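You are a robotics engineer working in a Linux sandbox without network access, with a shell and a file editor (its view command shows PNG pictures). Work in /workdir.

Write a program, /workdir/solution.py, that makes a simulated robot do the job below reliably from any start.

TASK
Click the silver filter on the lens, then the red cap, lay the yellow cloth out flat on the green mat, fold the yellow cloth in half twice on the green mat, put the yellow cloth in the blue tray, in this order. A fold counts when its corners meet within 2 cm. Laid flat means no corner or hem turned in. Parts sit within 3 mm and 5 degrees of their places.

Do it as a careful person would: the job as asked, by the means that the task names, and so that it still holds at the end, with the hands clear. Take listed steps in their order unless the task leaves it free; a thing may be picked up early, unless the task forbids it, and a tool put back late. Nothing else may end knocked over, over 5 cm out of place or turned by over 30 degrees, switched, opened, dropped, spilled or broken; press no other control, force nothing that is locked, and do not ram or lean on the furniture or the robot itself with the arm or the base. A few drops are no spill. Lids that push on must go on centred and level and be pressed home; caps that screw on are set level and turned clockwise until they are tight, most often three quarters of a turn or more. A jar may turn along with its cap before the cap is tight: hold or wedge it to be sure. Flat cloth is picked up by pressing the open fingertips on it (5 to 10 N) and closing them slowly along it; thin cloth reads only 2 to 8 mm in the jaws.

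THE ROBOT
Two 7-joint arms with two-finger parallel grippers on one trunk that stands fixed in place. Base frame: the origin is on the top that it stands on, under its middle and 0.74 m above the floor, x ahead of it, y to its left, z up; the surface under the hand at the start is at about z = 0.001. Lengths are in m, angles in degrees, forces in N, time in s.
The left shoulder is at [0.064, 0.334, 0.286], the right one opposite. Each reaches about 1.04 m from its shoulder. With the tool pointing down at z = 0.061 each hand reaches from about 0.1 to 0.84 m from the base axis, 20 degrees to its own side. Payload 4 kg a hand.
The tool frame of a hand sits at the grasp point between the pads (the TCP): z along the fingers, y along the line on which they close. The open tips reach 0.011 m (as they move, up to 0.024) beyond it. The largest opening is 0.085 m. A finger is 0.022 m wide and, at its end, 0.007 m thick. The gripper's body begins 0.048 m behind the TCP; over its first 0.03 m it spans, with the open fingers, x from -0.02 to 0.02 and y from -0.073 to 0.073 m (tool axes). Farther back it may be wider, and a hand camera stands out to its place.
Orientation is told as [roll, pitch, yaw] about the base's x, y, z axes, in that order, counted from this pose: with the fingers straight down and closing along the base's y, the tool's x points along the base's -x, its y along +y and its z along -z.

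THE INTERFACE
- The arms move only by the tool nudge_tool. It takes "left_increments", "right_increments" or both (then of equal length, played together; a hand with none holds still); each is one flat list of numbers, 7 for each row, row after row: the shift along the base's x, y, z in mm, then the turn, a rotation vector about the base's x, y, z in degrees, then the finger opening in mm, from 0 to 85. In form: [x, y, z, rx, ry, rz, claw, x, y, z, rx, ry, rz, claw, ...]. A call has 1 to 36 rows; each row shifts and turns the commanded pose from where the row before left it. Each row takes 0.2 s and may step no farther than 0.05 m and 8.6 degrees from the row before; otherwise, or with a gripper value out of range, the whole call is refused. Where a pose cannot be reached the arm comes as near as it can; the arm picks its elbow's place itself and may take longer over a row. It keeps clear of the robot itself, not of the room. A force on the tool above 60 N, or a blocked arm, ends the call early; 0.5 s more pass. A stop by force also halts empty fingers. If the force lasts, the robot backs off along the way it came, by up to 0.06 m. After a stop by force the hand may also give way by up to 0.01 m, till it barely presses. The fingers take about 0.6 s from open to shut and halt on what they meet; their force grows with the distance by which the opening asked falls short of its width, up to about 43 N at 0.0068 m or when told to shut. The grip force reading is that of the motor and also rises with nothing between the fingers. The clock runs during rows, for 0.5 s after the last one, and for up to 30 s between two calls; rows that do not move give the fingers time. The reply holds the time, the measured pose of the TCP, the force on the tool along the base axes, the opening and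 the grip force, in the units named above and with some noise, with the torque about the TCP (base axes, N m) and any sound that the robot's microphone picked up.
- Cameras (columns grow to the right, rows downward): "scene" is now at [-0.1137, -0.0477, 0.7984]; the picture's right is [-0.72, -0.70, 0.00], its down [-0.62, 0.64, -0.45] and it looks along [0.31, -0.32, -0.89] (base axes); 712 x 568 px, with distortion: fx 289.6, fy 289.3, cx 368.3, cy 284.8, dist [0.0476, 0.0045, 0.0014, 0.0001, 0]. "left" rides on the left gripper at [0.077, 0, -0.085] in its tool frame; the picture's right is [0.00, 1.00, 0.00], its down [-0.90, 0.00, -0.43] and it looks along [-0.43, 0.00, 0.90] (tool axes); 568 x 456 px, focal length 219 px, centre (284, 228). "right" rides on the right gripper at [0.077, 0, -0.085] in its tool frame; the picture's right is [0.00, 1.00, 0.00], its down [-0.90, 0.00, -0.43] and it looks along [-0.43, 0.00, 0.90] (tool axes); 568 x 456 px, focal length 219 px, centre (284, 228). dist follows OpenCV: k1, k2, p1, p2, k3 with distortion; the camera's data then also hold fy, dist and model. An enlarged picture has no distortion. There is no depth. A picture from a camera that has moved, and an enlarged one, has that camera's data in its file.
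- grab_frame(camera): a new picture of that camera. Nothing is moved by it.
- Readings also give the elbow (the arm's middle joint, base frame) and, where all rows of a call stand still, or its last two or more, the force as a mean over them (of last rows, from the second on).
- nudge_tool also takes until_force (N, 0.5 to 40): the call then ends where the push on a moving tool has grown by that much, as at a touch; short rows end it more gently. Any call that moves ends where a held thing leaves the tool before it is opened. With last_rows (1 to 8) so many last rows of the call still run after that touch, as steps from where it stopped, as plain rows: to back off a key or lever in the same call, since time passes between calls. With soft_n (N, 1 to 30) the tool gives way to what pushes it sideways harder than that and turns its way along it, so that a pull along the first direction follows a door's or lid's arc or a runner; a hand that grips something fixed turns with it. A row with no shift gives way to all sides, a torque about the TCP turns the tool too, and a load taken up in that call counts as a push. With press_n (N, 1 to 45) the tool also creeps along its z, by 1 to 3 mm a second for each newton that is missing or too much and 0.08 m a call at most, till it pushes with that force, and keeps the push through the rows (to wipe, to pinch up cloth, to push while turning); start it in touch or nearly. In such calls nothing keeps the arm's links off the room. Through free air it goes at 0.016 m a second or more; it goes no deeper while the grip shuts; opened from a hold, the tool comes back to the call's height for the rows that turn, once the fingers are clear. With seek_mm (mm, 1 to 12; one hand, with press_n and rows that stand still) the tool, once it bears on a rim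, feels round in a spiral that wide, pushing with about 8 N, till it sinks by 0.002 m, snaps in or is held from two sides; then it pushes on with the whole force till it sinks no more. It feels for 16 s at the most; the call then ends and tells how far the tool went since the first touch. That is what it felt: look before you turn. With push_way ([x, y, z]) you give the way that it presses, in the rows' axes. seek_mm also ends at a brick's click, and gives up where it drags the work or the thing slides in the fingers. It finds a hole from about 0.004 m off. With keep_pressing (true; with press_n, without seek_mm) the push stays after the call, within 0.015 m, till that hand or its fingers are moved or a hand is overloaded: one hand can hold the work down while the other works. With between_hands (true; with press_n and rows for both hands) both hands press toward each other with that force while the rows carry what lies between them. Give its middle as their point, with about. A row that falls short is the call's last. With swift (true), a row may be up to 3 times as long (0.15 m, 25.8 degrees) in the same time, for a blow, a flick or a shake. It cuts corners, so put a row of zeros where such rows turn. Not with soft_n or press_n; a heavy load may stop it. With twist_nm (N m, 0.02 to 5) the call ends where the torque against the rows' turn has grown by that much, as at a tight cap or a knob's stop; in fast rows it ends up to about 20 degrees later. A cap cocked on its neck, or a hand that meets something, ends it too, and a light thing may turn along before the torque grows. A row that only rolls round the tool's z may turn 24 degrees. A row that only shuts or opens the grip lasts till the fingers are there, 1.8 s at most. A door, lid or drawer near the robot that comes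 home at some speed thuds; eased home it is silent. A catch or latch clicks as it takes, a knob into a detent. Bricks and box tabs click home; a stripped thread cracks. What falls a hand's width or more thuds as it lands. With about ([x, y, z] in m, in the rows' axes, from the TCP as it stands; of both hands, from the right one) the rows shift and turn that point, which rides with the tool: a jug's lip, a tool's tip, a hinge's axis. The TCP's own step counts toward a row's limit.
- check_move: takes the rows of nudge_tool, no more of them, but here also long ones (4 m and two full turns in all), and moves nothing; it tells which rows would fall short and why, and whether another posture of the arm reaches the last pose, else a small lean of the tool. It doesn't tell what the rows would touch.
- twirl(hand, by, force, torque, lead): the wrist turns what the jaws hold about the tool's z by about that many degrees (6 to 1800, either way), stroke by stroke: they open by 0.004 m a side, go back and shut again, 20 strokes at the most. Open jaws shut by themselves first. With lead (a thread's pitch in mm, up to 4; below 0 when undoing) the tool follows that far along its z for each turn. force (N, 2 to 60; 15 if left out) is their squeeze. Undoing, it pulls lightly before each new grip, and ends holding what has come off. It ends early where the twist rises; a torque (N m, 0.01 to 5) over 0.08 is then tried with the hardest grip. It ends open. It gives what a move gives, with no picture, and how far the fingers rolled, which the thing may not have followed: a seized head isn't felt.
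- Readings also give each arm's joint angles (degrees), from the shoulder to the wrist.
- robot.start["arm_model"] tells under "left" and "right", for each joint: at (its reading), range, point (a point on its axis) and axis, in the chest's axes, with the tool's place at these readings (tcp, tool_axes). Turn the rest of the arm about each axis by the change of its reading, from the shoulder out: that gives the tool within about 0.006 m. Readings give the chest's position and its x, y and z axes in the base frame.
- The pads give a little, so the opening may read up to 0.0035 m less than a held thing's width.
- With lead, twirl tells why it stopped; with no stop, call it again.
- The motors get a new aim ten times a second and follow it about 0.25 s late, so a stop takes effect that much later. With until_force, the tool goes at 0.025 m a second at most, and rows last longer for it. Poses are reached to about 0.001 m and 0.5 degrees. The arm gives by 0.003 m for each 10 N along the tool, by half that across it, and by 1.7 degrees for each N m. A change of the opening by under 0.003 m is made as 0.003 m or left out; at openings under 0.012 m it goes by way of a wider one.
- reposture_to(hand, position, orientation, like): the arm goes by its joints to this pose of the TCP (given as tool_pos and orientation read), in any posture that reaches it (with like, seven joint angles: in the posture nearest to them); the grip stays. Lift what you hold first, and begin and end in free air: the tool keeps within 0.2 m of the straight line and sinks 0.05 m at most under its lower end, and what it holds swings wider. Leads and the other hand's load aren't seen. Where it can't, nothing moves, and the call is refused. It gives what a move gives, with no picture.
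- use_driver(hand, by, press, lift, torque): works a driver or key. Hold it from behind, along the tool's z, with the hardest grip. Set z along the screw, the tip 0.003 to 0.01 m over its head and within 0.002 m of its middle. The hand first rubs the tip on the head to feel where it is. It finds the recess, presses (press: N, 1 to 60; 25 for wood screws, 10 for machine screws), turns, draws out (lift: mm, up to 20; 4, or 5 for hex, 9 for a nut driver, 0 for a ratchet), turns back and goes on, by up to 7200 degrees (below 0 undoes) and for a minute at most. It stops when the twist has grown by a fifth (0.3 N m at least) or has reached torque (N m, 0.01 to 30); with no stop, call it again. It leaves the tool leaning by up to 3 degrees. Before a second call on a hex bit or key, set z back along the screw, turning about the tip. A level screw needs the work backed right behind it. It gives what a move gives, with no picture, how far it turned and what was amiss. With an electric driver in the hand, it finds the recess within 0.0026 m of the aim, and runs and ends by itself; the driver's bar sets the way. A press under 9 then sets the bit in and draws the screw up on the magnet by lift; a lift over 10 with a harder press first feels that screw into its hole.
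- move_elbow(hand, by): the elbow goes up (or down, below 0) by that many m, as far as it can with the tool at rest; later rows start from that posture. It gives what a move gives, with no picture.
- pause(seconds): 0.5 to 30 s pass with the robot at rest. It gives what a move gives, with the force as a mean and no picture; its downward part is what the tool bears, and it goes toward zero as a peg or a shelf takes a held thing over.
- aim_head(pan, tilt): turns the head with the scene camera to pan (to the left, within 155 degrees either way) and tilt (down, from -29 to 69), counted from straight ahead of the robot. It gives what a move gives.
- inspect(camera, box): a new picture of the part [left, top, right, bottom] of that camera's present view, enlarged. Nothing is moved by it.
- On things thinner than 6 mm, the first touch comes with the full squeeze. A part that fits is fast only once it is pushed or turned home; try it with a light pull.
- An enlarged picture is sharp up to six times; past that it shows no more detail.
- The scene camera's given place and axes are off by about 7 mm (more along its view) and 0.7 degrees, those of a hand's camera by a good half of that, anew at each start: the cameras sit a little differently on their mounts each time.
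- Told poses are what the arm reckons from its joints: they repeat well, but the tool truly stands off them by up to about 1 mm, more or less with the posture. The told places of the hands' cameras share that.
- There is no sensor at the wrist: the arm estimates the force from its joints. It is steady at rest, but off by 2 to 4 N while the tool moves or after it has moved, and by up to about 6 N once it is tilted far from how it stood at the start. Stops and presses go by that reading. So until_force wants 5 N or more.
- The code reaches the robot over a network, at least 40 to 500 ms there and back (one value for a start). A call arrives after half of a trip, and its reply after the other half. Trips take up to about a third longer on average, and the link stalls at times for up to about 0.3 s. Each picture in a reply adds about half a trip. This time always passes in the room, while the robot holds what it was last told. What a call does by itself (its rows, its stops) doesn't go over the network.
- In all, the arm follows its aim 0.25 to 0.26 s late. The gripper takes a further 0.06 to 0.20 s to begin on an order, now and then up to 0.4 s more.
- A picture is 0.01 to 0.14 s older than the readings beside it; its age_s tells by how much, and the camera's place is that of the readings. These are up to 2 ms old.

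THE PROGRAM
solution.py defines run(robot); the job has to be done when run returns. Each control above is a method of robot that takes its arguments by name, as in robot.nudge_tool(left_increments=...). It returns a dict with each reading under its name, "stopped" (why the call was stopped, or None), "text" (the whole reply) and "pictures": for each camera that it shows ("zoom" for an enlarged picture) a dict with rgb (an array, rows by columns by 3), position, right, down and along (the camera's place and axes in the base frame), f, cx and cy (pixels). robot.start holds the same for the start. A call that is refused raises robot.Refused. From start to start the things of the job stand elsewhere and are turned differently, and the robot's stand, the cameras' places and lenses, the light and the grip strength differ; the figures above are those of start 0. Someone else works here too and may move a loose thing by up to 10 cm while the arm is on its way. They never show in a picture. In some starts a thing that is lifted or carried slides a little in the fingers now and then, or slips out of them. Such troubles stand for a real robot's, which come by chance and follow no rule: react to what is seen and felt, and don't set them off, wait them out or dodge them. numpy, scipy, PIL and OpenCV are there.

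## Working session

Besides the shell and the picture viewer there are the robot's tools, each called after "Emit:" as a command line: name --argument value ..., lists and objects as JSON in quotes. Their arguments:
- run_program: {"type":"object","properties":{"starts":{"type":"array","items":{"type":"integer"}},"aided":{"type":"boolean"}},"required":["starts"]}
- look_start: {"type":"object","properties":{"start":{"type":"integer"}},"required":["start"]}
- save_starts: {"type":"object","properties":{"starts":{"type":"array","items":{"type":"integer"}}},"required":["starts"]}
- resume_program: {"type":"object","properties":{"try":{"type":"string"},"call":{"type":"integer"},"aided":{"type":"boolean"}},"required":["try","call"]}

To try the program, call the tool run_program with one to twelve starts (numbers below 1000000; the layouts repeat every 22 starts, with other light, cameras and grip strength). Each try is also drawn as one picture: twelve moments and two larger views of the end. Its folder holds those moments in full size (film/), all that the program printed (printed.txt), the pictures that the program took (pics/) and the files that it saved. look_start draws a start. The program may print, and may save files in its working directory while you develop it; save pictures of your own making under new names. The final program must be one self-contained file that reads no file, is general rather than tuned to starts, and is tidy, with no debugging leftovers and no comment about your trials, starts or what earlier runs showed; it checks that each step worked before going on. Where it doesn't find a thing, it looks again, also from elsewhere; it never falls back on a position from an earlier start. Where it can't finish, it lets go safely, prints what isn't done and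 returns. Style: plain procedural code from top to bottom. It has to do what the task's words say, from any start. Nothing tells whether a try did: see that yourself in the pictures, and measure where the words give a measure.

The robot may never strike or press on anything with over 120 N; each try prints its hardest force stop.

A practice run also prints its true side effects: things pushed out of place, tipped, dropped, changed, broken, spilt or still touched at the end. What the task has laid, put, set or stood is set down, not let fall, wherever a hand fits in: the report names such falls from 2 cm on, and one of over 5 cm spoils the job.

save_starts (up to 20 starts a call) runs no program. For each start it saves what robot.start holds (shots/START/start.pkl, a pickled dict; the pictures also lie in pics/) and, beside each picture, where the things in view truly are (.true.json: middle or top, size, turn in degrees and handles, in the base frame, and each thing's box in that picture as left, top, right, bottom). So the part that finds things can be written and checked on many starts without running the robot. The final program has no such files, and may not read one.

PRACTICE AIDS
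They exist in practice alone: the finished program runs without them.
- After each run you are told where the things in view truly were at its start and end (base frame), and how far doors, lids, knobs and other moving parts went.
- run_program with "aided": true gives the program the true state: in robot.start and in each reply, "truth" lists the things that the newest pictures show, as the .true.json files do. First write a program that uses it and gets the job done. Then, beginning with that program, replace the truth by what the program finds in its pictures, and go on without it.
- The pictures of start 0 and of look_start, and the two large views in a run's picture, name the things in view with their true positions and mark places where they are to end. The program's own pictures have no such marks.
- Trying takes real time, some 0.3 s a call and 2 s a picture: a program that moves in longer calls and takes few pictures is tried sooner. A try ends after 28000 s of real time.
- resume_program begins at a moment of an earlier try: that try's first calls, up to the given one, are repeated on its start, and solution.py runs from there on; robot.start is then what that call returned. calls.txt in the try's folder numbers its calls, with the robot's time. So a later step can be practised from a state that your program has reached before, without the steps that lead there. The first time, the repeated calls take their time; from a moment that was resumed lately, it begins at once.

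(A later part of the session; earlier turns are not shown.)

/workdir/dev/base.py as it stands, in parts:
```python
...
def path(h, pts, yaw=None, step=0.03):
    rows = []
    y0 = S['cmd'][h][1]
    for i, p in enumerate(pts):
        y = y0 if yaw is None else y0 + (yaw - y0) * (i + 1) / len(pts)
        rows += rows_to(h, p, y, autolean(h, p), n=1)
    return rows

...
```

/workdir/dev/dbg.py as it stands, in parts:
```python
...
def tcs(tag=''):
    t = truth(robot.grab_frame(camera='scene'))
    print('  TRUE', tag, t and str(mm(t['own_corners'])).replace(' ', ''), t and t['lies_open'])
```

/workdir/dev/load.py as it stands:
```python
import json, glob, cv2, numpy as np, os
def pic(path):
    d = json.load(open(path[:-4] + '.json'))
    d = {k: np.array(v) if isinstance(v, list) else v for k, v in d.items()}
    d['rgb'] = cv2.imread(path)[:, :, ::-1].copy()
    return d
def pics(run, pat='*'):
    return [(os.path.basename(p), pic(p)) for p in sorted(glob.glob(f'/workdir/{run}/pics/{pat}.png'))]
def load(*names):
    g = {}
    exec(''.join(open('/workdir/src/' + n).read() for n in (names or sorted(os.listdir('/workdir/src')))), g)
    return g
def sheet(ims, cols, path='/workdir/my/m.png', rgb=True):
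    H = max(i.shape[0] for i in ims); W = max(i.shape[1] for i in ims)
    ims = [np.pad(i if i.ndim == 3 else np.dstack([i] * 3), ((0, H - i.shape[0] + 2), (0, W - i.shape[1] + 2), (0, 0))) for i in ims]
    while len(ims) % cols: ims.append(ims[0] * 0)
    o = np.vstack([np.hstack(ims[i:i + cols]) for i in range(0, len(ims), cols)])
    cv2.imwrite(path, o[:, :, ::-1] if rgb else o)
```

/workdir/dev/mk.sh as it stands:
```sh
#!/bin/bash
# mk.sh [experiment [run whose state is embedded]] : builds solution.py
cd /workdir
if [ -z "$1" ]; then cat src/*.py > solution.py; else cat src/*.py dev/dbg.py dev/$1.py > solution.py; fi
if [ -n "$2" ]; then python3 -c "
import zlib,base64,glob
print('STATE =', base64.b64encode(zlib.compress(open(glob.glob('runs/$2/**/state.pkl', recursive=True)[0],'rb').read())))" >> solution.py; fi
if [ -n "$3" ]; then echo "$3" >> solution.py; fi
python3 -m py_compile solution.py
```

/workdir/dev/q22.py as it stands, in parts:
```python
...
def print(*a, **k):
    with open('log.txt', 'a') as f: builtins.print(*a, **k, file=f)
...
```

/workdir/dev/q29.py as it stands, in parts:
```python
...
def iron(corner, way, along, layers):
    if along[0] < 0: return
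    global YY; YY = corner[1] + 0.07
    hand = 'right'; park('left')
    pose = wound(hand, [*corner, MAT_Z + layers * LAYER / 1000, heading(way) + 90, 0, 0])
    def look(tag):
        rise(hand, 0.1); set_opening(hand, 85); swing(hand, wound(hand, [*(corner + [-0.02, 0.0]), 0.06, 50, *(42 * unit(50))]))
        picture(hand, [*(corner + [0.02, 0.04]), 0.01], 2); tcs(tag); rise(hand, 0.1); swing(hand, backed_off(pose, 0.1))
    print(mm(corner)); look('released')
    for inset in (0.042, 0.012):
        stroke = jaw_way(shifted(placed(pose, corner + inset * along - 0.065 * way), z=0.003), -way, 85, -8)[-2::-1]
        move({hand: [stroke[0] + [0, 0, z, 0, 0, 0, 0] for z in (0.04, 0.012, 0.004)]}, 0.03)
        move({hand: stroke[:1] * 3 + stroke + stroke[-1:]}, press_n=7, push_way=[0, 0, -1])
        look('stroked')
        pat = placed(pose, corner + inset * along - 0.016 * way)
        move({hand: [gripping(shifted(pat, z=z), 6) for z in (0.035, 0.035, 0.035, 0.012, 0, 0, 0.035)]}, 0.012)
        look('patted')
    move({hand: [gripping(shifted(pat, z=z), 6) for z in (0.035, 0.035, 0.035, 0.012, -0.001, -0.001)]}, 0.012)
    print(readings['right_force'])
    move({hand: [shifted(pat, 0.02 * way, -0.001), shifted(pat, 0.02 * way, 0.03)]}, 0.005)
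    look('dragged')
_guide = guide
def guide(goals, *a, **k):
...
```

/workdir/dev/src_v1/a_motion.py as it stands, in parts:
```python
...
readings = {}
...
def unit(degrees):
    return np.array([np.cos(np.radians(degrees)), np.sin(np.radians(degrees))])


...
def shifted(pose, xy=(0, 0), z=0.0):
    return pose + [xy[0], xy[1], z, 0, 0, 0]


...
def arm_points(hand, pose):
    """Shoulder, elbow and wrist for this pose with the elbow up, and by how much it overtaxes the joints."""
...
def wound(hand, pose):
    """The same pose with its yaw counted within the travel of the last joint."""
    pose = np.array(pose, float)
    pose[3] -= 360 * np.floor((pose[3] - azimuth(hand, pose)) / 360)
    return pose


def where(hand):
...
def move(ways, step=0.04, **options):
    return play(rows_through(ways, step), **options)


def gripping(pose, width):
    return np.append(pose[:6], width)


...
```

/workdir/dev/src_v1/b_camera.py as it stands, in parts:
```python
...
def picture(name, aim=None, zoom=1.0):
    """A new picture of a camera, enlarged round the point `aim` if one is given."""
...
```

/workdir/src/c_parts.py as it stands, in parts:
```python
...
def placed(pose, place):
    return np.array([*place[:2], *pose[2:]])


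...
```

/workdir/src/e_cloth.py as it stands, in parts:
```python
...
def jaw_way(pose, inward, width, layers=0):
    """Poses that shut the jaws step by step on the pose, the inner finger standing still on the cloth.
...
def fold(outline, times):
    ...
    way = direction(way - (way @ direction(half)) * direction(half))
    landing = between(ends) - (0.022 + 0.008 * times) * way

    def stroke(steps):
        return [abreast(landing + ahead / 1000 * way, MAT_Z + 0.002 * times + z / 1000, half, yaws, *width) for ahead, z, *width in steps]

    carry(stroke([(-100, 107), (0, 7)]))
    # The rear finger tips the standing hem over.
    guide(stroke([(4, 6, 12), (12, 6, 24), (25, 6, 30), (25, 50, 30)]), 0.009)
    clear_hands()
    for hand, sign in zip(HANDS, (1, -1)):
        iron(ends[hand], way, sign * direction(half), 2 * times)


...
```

Emit:
resume_program --try "runs/083_start0" --call 130 --aided true

```text
start 0: the program crashed; ended at 454 s after 25 calls; force stops 0; side effects: none; picture: runs/097_start0/film.png
truly, at the start (base frame, m): zoom lens middle [0.356, -0.072, 0.033], turned 12.0 degrees; silver filter middle [0.258, -0.094, 0.011], turned -125.0 degrees; red cap middle [0.036, -0.14, 0.008], turned 4.0 degrees; yellow cloth middle [0.236, -0.431, 0.012], its own corners [[0.076, -0.447, 0.014], [0.157, -0.63, 0.003], [0.346, -0.377, 0.003], [0.374, -0.277, 0.01]], 43% lying open; green mat top [0.228, -0.43, 0.002], turned 90.0 degrees; lens tray top [0.14, -0.83, 0.004], turned -93.0 degrees; dust blower middle [0.568, -0.37, 0.063], turned 90.0 degrees; white stock carton middle [0.558, -0.6, 0.038], turned -84.0 degrees; dusting brush middle [0.548, -0.481, 0.004], turned -65.0 degrees; white stock carton middle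 [0.57, -0.678, 0.038], turned -93.0 degrees; white stock carton middle [0.563, -0.24, 0.03], turned -86.0 degrees; white stock carton middle [0.558, -0.756, 0.038], turned -88.0 degrees
truly, at the end (base frame, m): zoom lens middle [0.357, -0.073, 0.033], turned 12.0 degrees; silver filter middle [0.357, -0.073, 0.067], turned -142.0 degrees; red cap middle [0.357, -0.073, 0.075], turned 53.0 degrees; yellow cloth middle [0.368, -0.289, 0.008], its own corners [[0.287, -0.368, 0.003], [0.277, -0.367, 0.005], [0.279, -0.373, 0.014], [0.285, -0.346, 0.022]], 26% lying open; green mat top [0.228, -0.43, 0.002], turned 90.0 degrees; lens tray top [0.14, -0.83, 0.004], turned -93.0 degrees; dust blower middle [0.568, -0.37, 0.063], turned 90.0 degrees; white stock carton middle [0.563, -0.24, 0.03], turned -86.0 degrees; wiring chart middle [0.517, 0.315, 0.133], turned -90.0 degrees; dusting brush middle [0.548, -0.481, 0.004], turned -65.0 degrees; white stock carton middle [0.558, -0.6, 0.038], turned -84.0 degrees; blue patch plug middle [0.138, 0.095, 0.008], turned -25.0 degrees; white stock carton middle [0.57, -0.678, 0.038], turned -93.0 degrees; green patch plug middle [0.103, 0.12, 0.008], turned -25.0 degrees
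  396 see_cloth #6 (a0.541,[181,360,185,357],(0.51,[[309,-544,3],[301,-544,13],[293,-191,8],[299,-194,3]]))
    fold [(340,-221,361,6,0),(455,-215,181,0,0)] [37, 75]
  TRUE landed [[288,-368,3],[279,-366,11],[286,-320,24],[294,-326,17]] 0.26
[324, -337, 14]
[282, -374]
Traceback (most recent call last):
  File "solution.py", line 1403, in run
    fold(see_cloth(), 2)
    ~~~~^^^^^^^^^^^^^^^^
  File "solution.py", line 1164, in fold
    iron(ends[hand], way, sign * direction(half), 2 * times)
    ~~~~^^^^^^^^^^^^^^^^^^^^^^^^^^^^^^^^^^^^^^^^^^^^^^^^^^^^
  File "solution.py", line 1383, in iron
    print(mm(corner)); look('released')
                       ~~~~^^^^^^^^^^^^
  File "solution.py", line 1381, in look
    rise(hand, 0.1); set_opening(hand, 85); swing(hand, wound(hand, [*(corner + [-0.02, 0.0]), 0.06, 50, *(42 * unit(50))]))
                                            ~~~~~^^^^^^^^^^^^^^^^^^^^^^^^^^^^^^^^^^^^^^^^^^^^^^^^^^^^^^^^^^^^^^^^^^^^^^^^^^^
  File "solution.py", line 178, in swing
    note(robot.reposture_to(hand=hand, position=[float(v) for v in pose[:3] - TCP_TO_TIP * axes[:, 2]],
         ~~~~~~~~~~~~~~~~~~^^^^^^^^^^^^^^^^^^^^^^^^^^^^^^^^^^^^^^^^^^^^^^^^^^^^^^^^^^^^^^^^^^^^^^^^^^^^
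  File "solution.py", line 1362, in f
    out = getattr(s.r, n)(**k); CALLS[0] += 1
Refused: it found no way there; nothing moved
```

```bash
cd /workdir; R=$(ls -d runs/* | tail -1); python3 - <<E
import cv2,glob,numpy as np
F=sorted(glob.glob('$R/pics/*zoom.png'))[-6:]
I=[cv2.imread(f)[::-1,::-1][110:370] for f in F]
cv2.imwrite('my/m.png',np.vstack([np.hstack(I[i:i+2]) for i in (0,2,4)]))
E
```

```text
Traceback (most recent call last):
  File "<stdin>", line 4, in <module>
ValueError: need at least one array to concatenate
```

View /workdir/my/m.png

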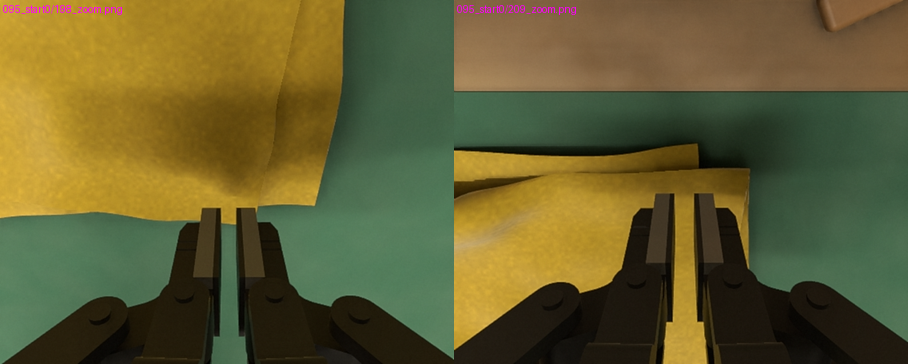

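```bash
cd /workdir; sed -i 's/\[\*(corner + \[-0.02, 0.0\]), 0.06, 50, \*(42 \* unit(50))\]/[*(corner + [-0.02, 0.0]), 0.06, 75, *(42 * unit(75))]/' dev/q29.py; python3 - <<'E'
import sys; sys.path.insert(0,'dev')
from load import *
g=load(); globals().update(g)
for y in (50,75,90): print(y, arm_points('right', wound('right',[0.262,-0.374,0.06,y,*(42*unit(y))])))
E
dev/mk.sh q29 083_start0
```

```text
50 (array([ 0.06 , -0.33 ,  0.286]), array([ 0.12688866, -0.57672166,  0.6205076 ]), array([ 0.11834364, -0.54520298,  0.30821037]), array([7.48125036, 0.        , 0.        , 0.        , 0.        ]))
75 (array([ 0.06 , -0.33 ,  0.286]), array([ 0.18457209, -0.5545689 ,  0.61960396]), array([ 0.20415663, -0.5898744 ,  0.30821037]), array([0., 0., 0., 0., 0.]))
90 (array([ 0.06 , -0.33 ,  0.286]), array([ 0.21904246, -0.54060499,  0.61401225]), array([ 0.262     , -0.59748962,  0.30821037]), array([0., 0., 0., 0., 0.]))
```

Emit:
resume_program --try "runs/083_start0" --call 130 --aided true

```text
start 0: the program ran to its end; ended at 600 s after 72 calls; force stops 0; side effects: none; picture: runs/098_start0/film.png
truly, at the start (base frame, m): zoom lens middle [0.356, -0.072, 0.033], turned 12.0 degrees; silver filter middle [0.258, -0.094, 0.011], turned -125.0 degrees; red cap middle [0.036, -0.14, 0.008], turned 4.0 degrees; yellow cloth middle [0.236, -0.431, 0.012], its own corners [[0.076, -0.447, 0.014], [0.157, -0.63, 0.003], [0.346, -0.377, 0.003], [0.374, -0.277, 0.01]], 43% lying open; green mat top [0.228, -0.43, 0.002], turned 90.0 degrees; lens tray top [0.14, -0.83, 0.004], turned -93.0 degrees; dust blower middle [0.568, -0.37, 0.063], turned 90.0 degrees; white stock carton middle [0.558, -0.6, 0.038], turned -84.0 degrees; dusting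 brush middle [0.548, -0.481, 0.004], turned -65.0 degrees; white stock carton middle [0.57, -0.678, 0.038], turned -93.0 degrees; white stock carton middle [0.563, -0.24, 0.03], turned -86.0 degrees; white stock carton middle [0.558, -0.756, 0.038], turned -88.0 degrees
truly, at the end (base frame, m): zoom lens middle [0.357, -0.073, 0.033], turned 12.0 degrees; silver filter middle [0.357, -0.073, 0.067], turned -142.0 degrees; red cap middle [0.357, -0.073, 0.075], turned 53.0 degrees; yellow cloth middle [0.367, -0.3, 0.008], its own corners [[0.295, -0.387, 0.003], [0.284, -0.382, 0.005], [0.286, -0.402, 0.011], [0.283, -0.384, 0.019]], 27% lying open; green mat top [0.228, -0.43, 0.002], turned 90.0 degrees; lens tray top [0.14, -0.83, 0.004], turned -93.0 degrees; dust blower middle [0.568, -0.37, 0.063], turned 90.0 degrees; dusting brush middle [0.548, -0.481, 0.004], turned -65.0 degrees; white stock carton middle [0.563, -0.24, 0.03], turned -86.0 degrees; wiring chart middle [0.517, 0.315, 0.133], turned -90.0 degrees; white stock carton middle [0.558, -0.6, 0.038], turned -84.0 degrees; white stock carton middle [0.57, -0.678, 0.038], turned -93.0 degrees; blue patch plug middle [0.138, 0.095, 0.008], turned -25.0 degrees; green patch plug middle [0.103, 0.12, 0.008], turned -25.0 degrees
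  396 see_cloth #6 (a0.541,[181,358,185,357],(0.51,[[309,-544,3],[301,-544,13],[293,-191,8],[299,-194,3]]))
    fold [(339,-222,361,6,0),(454,-216,181,0,0)] [31, 99]
  TRUE landed [[295,-376,5],[284,-370,10],[288,-322,19],[297,-323,10]] 0.24
[326, -338, 13]
[288, -377]
  TRUE released [[295,-376,3],[284,-370,4],[286,-390,11],[294,-371,27]] 0.27
  TRUE stroked [[295,-376,3],[284,-371,4],[286,-391,11],[291,-367,26]] 0.27
  TRUE patted [[295,-376,3],[284,-371,4],[286,-391,9],[290,-367,26]] 0.27
  TRUE stroked [[294,-375,3],[284,-370,4],[285,-391,9],[284,-367,21]] 0.27
  TRUE patted [[294,-375,3],[284,-370,4],[285,-391,9],[282,-368,19]] 0.27
[-2.6, -1.3, 7.7]
  TRUE dragged [[295,-387,3],[284,-382,5],[286,-402,11],[283,-384,19]] 0.27
```

```bash
cd /workdir; rm my/m.png; R=$(ls -d runs/* | tail -1); python3 - <<E
import cv2,glob,numpy as np
F=sorted(glob.glob('$R/pics/*zoom.png'))[-6:]
I=[cv2.imread(f)[::-1,::-1][110:370] for f in F]
cv2.imwrite('my/m.png',np.vstack([np.hstack(I[i:i+2]) for i in (0,2,4)]))
E
```

```text
(no output)
```

View /workdir/my/m.png

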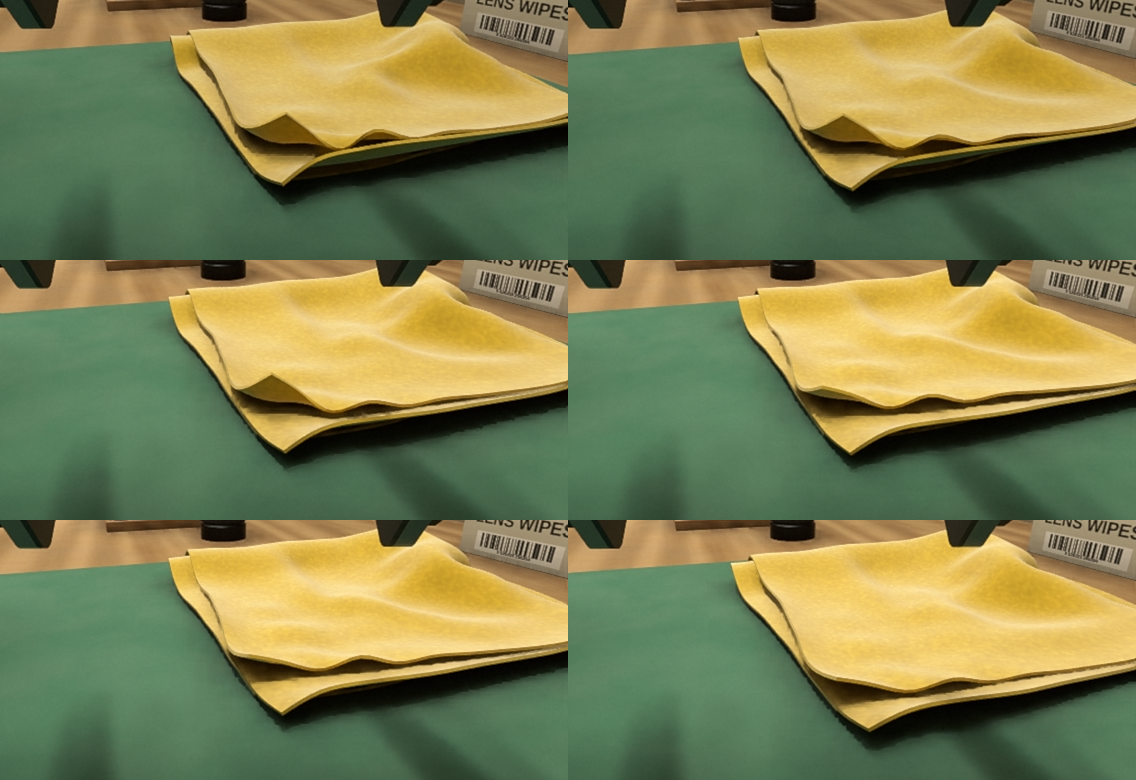

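```bash
cd /workdir; sed -i 's/guide(stroke(\[(4, 6, 12), (12, 6, 24), (25, 6, 30), (25, 50, 30)\]), 0.009)/guide(stroke([(4, 7, 12), (14, 14, 24), (26, 28, 30), (30, 50, 30)]), 0.009)/' src/e_cloth.py; python3 - <<'E'
s=open('dev/q29.py').read()
a=s.index("    for inset in (0.042, 0.012):"); b=s.index("_guide = guide")
s=s[:a]+'''    P = dict(press_n=7, push_way=[0, 0, -1])
    def down(first): move({hand: [first + [0, 0, z, 0, 0, 0, 0] for z in (0.04, 0.04, 0.04, 0.012, 0.004)]}, 0.03)
    for inset in (0.042, 0.012):
        stroke = jaw_way(shifted(placed(pose, corner + inset * along - 0.065 * way), z=0.003), -way, 85, -8)[-2::-1]
        down(stroke[0]); move({hand: stroke[:1] * 3 + stroke + stroke[-1:]}, **P); move({hand: [shifted(where(hand), z=0.03)]})
    look('stroked')
    stroke = jaw_way(placed(pose, corner + 0.025 * along + 0.0 * way), way, 85, -2.5)[:5]
    down(stroke[0]); move({hand: stroke[:1] * 3 + stroke + stroke[-1:]}, **P)
    picture(hand, [*corner, 0], 2); tcs('jogging'); print(readings['right_force'], readings['right_moment'])
    move({hand: [shifted(where(hand), z=0.03)]})
    look('jogged')
    pat = placed(pose, corner + 0.012 * along - 0.016 * way)
    move({hand: [gripping(shifted(pat, z=z), 6) for z in (0.035, 0.035, 0.035, 0.012, 0, 0, 0.035)]}, 0.012)
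    look('patted')
'''+s[b:]
open('dev/q29.py','w').write(s)
E
dev/mk.sh q29 083_start0
cat > dev/lowv.py <<'E'
import cv2,glob,sys,numpy as np
R=sorted(glob.glob('/workdir/runs/*'))[-1]; n=int(sys.argv[1])
F=sorted(glob.glob(R+'/pics/*zoom.png'))[-n:]
I=[cv2.resize(cv2.imread(f)[::-1,::-1][110:370],None,fx=.8,fy=.8,interpolation=cv2.INTER_AREA) for f in F]; I+=[I[0]*0]*(-n%3)
cv2.imwrite('/workdir/my/m.png',np.vstack([np.hstack(I[i:i+3]) for i in range(0,n,3)]))
E
```

```text
(no output)
```

Emit:
resume_program --try "runs/083_start0" --call 130 --aided true

```text
start 0: the program ran to its end; ended at 559 s after 62 calls; force stops 0; side effects: none; picture: runs/099_start0/film.png
truly, at the start (base frame, m): zoom lens middle [0.356, -0.072, 0.033], turned 12.0 degrees; silver filter middle [0.258, -0.094, 0.011], turned -125.0 degrees; red cap middle [0.036, -0.14, 0.008], turned 4.0 degrees; yellow cloth middle [0.236, -0.431, 0.012], its own corners [[0.076, -0.447, 0.014], [0.157, -0.63, 0.003], [0.346, -0.377, 0.003], [0.374, -0.277, 0.01]], 43% lying open; green mat top [0.228, -0.43, 0.002], turned 90.0 degrees; lens tray top [0.14, -0.83, 0.004], turned -93.0 degrees; dust blower middle [0.568, -0.37, 0.063], turned 90.0 degrees; white stock carton middle [0.558, -0.6, 0.038], turned -84.0 degrees; dusting brush middle [0.548, -0.481, 0.004], turned -65.0 degrees; white stock carton middle [0.57, -0.678, 0.038], turned -93.0 degrees; white stock carton middle [0.563, -0.24, 0.03], turned -86.0 degrees; white stock carton middle [0.558, -0.756, 0.038], turned -88.0 degrees
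truly, at the end (base frame, m): zoom lens middle [0.357, -0.073, 0.033], turned 12.0 degrees; silver filter middle [0.357, -0.073, 0.067], turned -142.0 degrees; red cap middle [0.357, -0.073, 0.075], turned 53.0 degrees; yellow cloth middle [0.364, -0.302, 0.008], its own corners [[0.295, -0.385, 0.003], [0.288, -0.389, 0.003], [0.291, -0.407, 0.005], [0.286, -0.395, 0.014]], 27% lying open; green mat top [0.228, -0.43, 0.002], turned 90.0 degrees; lens tray top [0.14, -0.83, 0.004], turned -93.0 degrees; dust blower middle [0.568, -0.37, 0.063], turned 90.0 degrees; dusting brush middle [0.548, -0.481, 0.004], turned -65.0 degrees; white stock carton middle [0.563, -0.24, 0.03], turned -86.0 degrees; wiring chart middle [0.517, 0.315, 0.133], turned -90.0 degrees; white stock carton middle [0.558, -0.6, 0.038], turned -84.0 degrees; white stock carton middle [0.57, -0.678, 0.038], turned -93.0 degrees; blue patch plug middle [0.138, 0.095, 0.008], turned -25.0 degrees; green patch plug middle [0.103, 0.12, 0.008], turned -25.0 degrees
  396 see_cloth #6 (a0.541,[181,358,185,357],(0.51,[[309,-544,3],[301,-544,13],[293,-191,8],[299,-194,3]]))
    fold [(339,-222,361,6,0),(454,-215,181,0,0)] [41, 95]
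  TRUE landed [[292,-375,3],[281,-372,7],[283,-325,21],[293,-324,13]] 0.25
[323, -338, 13]
[285, -377]
  TRUE released [[292,-374,3],[281,-372,5],[285,-389,11],[294,-361,30]] 0.27
   ! 487.6 ['right hand out of reach, approached as far as the arm can: row 9 (row 9: joint 4, 7 at its end (1 is at the shoulder); short by 0.001 m and 0.0 degrees)']
  TRUE stroked [[291,-373,3],[280,-370,4],[283,-387,9],[280,-374,20]] 0.27
  TRUE jogging [[290,-369,3],[282,-367,9],[284,-382,3],[280,-374,9]] 0.25
[-2.8, 0.6, 9.1] [0.56, -0.27, -0.11]
   ! 515.5 ['stopped in row 1 (right hand): the held thing left the tool; the commanded pose is now the measured one']
  TRUE jogged [[295,-383,3],[287,-386,5],[290,-404,4],[286,-394,14]] 0.27
  TRUE patted [[295,-385,3],[288,-389,3],[291,-407,5],[286,-395,14]] 0.27
```

```bash
cd /workdir; rm my/m.png; python3 dev/lowv.py 5
```

```text
(no output)
```

View /workdir/my/m.png

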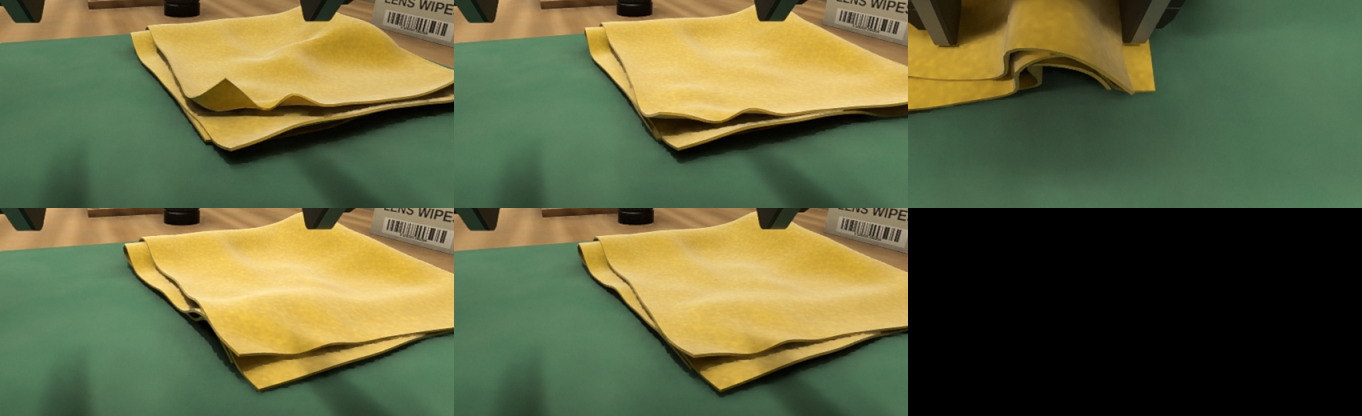

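```bash
cd /workdir && wc -l src/*.py && cat src/a_motion.py
```

```text
  180 src/a_motion.py
  182 src/b_camera.py
  321 src/c_parts.py
  157 src/d_cloth_vision.py
  370 src/e_cloth.py
   64 src/f_main.py
 1274 total
"""Click the filter and the cap on the lens, lay the cloth flat, fold it twice and put it in the tray.

A hand's pose is [x, y, z, yaw, lean x, lean y]: the place of the shut fingertips, the turn about the
vertical (0: closing along y) and the way that the fingers lean from straight down, in degrees.
"""
from itertools import permutations, product

import cv2
import numpy as np
from scipy.optimize import least_squares
from scipy.spatial import cKDTree
from scipy.spatial.transform import Rotation

HANDS = ('right', 'left')
FOOT = {'right': np.array([0.06, -0.33]), 'left': np.array([0.06, 0.33])}
SHOULDER_Z, UPPER_ARM, FOREARM, WRIST_TO_TIP, TCP_TO_TIP = 0.286, 0.421, 0.314, 0.334, 0.024
DOWN = np.diag([-1.0, 1.0, -1.0])
UP = np.array([0.0, 0.0, 1.0])

robot = None
readings = {}
opening = {}


class Trouble(Exception):
    """A step went wrong."""


# ---------------------------------------------------------------- geometry

def unit(degrees):
    return np.array([np.cos(np.radians(degrees)), np.sin(np.radians(degrees))])


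def heading(v):
    return float(np.degrees(np.arctan2(v[1], v[0])))


def length(v):
    return float(np.linalg.norm(v))


def direction(v):
    return np.asarray(v, float) / max(length(v), 1e-9)


def wrapped(degrees):
    return (degrees + 180) % 360 - 180


def other(hand):
    return HANDS[1 - HANDS.index(hand)]


def tool_axes(pose):
    lean, spin = (cv2.Rodrigues(np.radians(turn))[0] for turn in ([pose[5], -pose[4], 0.0], [0.0, 0.0, pose[3]]))
    return lean @ spin @ DOWN


def shifted(pose, xy=(0, 0), z=0.0):
    return pose + [xy[0], xy[1], z, 0, 0, 0]


def at_height(pose, z):
    return shifted(pose, z=z - pose[2])


def tip_shortfall(width):
    """How much higher the fingertips stand at this opening (mm) than when shut, in m."""
    return 0.057 * (0.9947 - np.sqrt(1 - ((width / 2 - 5.86) / 57) ** 2))


# ---------------------------------------------------------------- the arms

def arm_points(hand, pose):
    """Shoulder, elbow and wrist for this pose with the elbow up, and by how much it overtaxes the joints."""
    fingers = tool_axes(pose)[:, 2]
    shoulder = np.array([*FOOT[hand], SHOULDER_Z])
    wrist = pose[:3] - WRIST_TO_TIP * fingers
    span = length(wrist - shoulder)
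    along = (wrist - shoulder) / span
    reach = np.clip((UPPER_ARM ** 2 - FOREARM ** 2 + span ** 2) / (2 * span), 0, UPPER_ARM)
    elbow = shoulder + reach * along + np.sqrt(UPPER_ARM ** 2 - reach ** 2) * direction(UP - along[2] * along)
    bend = np.degrees(np.arccos(np.clip(direction(wrist - elbow) @ fingers, -1, 1)))
    spin = pose[3] - heading(along)
    excess = np.maximum([(0.254 - span) / 0.004, (span - 0.71) / 0.002, (bend - 108) / 2,
                         (0.17 - length((wrist - shoulder)[:2])) / 0.005, (abs(spin - 180) - 170) / 1.5], 0)
    return shoulder, elbow, wrist, excess


def azimuth(hand, pose):
    return heading(pose[:2] - WRIST_TO_TIP * tool_axes(pose)[:2, 2] - FOOT[hand])


def wound(hand, pose):
    """The same pose with its yaw counted within the travel of the last joint."""
    pose = np.array(pose, float)
    pose[3] -= 360 * np.floor((pose[3] - azimuth(hand, pose)) / 360)
    return pose


def where(hand):
    axes = Rotation.from_euler('xyz', readings[hand + '_orientation'], degrees=True).as_matrix() @ DOWN
    fingers = axes[:, 2]
    lean = direction(fingers[:2]) * np.degrees(np.arccos(np.clip(-fingers[2], -1, 1)))
    pose = np.array([*(np.array(readings[hand + '_tool_pos']) + TCP_TO_TIP * fingers), 0, *lean])
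    spin = tool_axes(pose).T @ axes
    last_joint = readings[hand + '_joint angles'][6] * (1 if hand == 'right' else -1)
    about = azimuth(hand, pose) + 180 + last_joint
    pose[3] = about + wrapped(heading([spin[1, 1], spin[0, 1]]) - about)
    return pose


def note(reply):
    readings.update(reply)
    return reply


def rows_through(ways, step, turn=8.0):
    """Rows that take the hands in step through their lists of poses; a seventh number sets the opening."""
    last = {hand: where(hand) for hand in ways}
    grip = dict(opening)
    rows = {hand: [] for hand in ways}
    for goals in zip(*ways.values()):
        count = 1
        for hand, goal in zip(ways, goals):
            change = goal[:6] - last[hand]
            swing = np.hypot(change[3], 1.2 * length(change[4:]))
            count = max(count, np.ceil(length(change[:3]) / step), np.ceil(swing / turn))
        for hand, goal in zip(ways, goals):
            grip[hand] = goal[6] if len(goal) > 6 else grip[hand]
            poses = np.linspace(last[hand], goal[:6], int(count) + 1)
            for a, b in zip(poses, poses[1:]):
                before, after = tool_axes(a), tool_axes(b)
                shift = b[:3] - a[:3] - TCP_TO_TIP * (after - before)[:, 2]
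                spin = Rotation.from_matrix(after @ before.T).as_rotvec(degrees=True)
                rows[hand].append([*(1000 * shift), *spin, grip[hand]])
            last[hand] = goal[:6]
    return rows


def increments(rows, first=0):
    return {hand + '_increments': [float(v) for row in rows[hand][first:first + 36] for v in row] for hand in rows}


def play(rows, **options):
    """Runs the rows; tells whether they all ran."""
    for first in range(0, len(next(iter(rows.values()))), 36):
        reply = note(robot.nudge_tool(**increments(rows, first), **options))
        for hand in rows:
            opening[hand] = rows[hand][first:first + 36][-1][6]
        if reply['stopped'] or 'out of reach' in reply['text']:
            return False
    return True


def move(ways, step=0.04, **options):
    return play(rows_through(ways, step), **options)


def gripping(pose, width):
    return np.append(pose[:6], width)


def elbow_up_joints(hand, pose):
    shoulder, elbow, wrist, _ = arm_points(hand, pose)
    turn = azimuth(hand, pose)
    upper, fore, fingers = (np.degrees(np.arctan2(v[:2] @ unit(turn), v[2])) % 360
                            for v in (elbow - shoulder, wrist - elbow, tool_axes(pose)[:, 2]))
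    sign = 1 if hand == 'right' else -1
    spin = np.clip(pose[3] - turn - 180, -172, 172)
    return [float(v) for v in (sign * turn, wrapped(upper), 0, wrapped(fore - upper), 0, fingers - fore, sign * spin)]


def swing(hand, pose):
    """Through free air to the pose, with the elbow up."""
    axes = tool_axes(pose)
    note(robot.reposture_to(hand=hand, position=[float(v) for v in pose[:3] - TCP_TO_TIP * axes[:, 2]],
                            orientation=[float(v) for v in Rotation.from_matrix(axes @ DOWN).as_euler('xyz', True)],
                            like=elbow_up_joints(hand, pose)))
```

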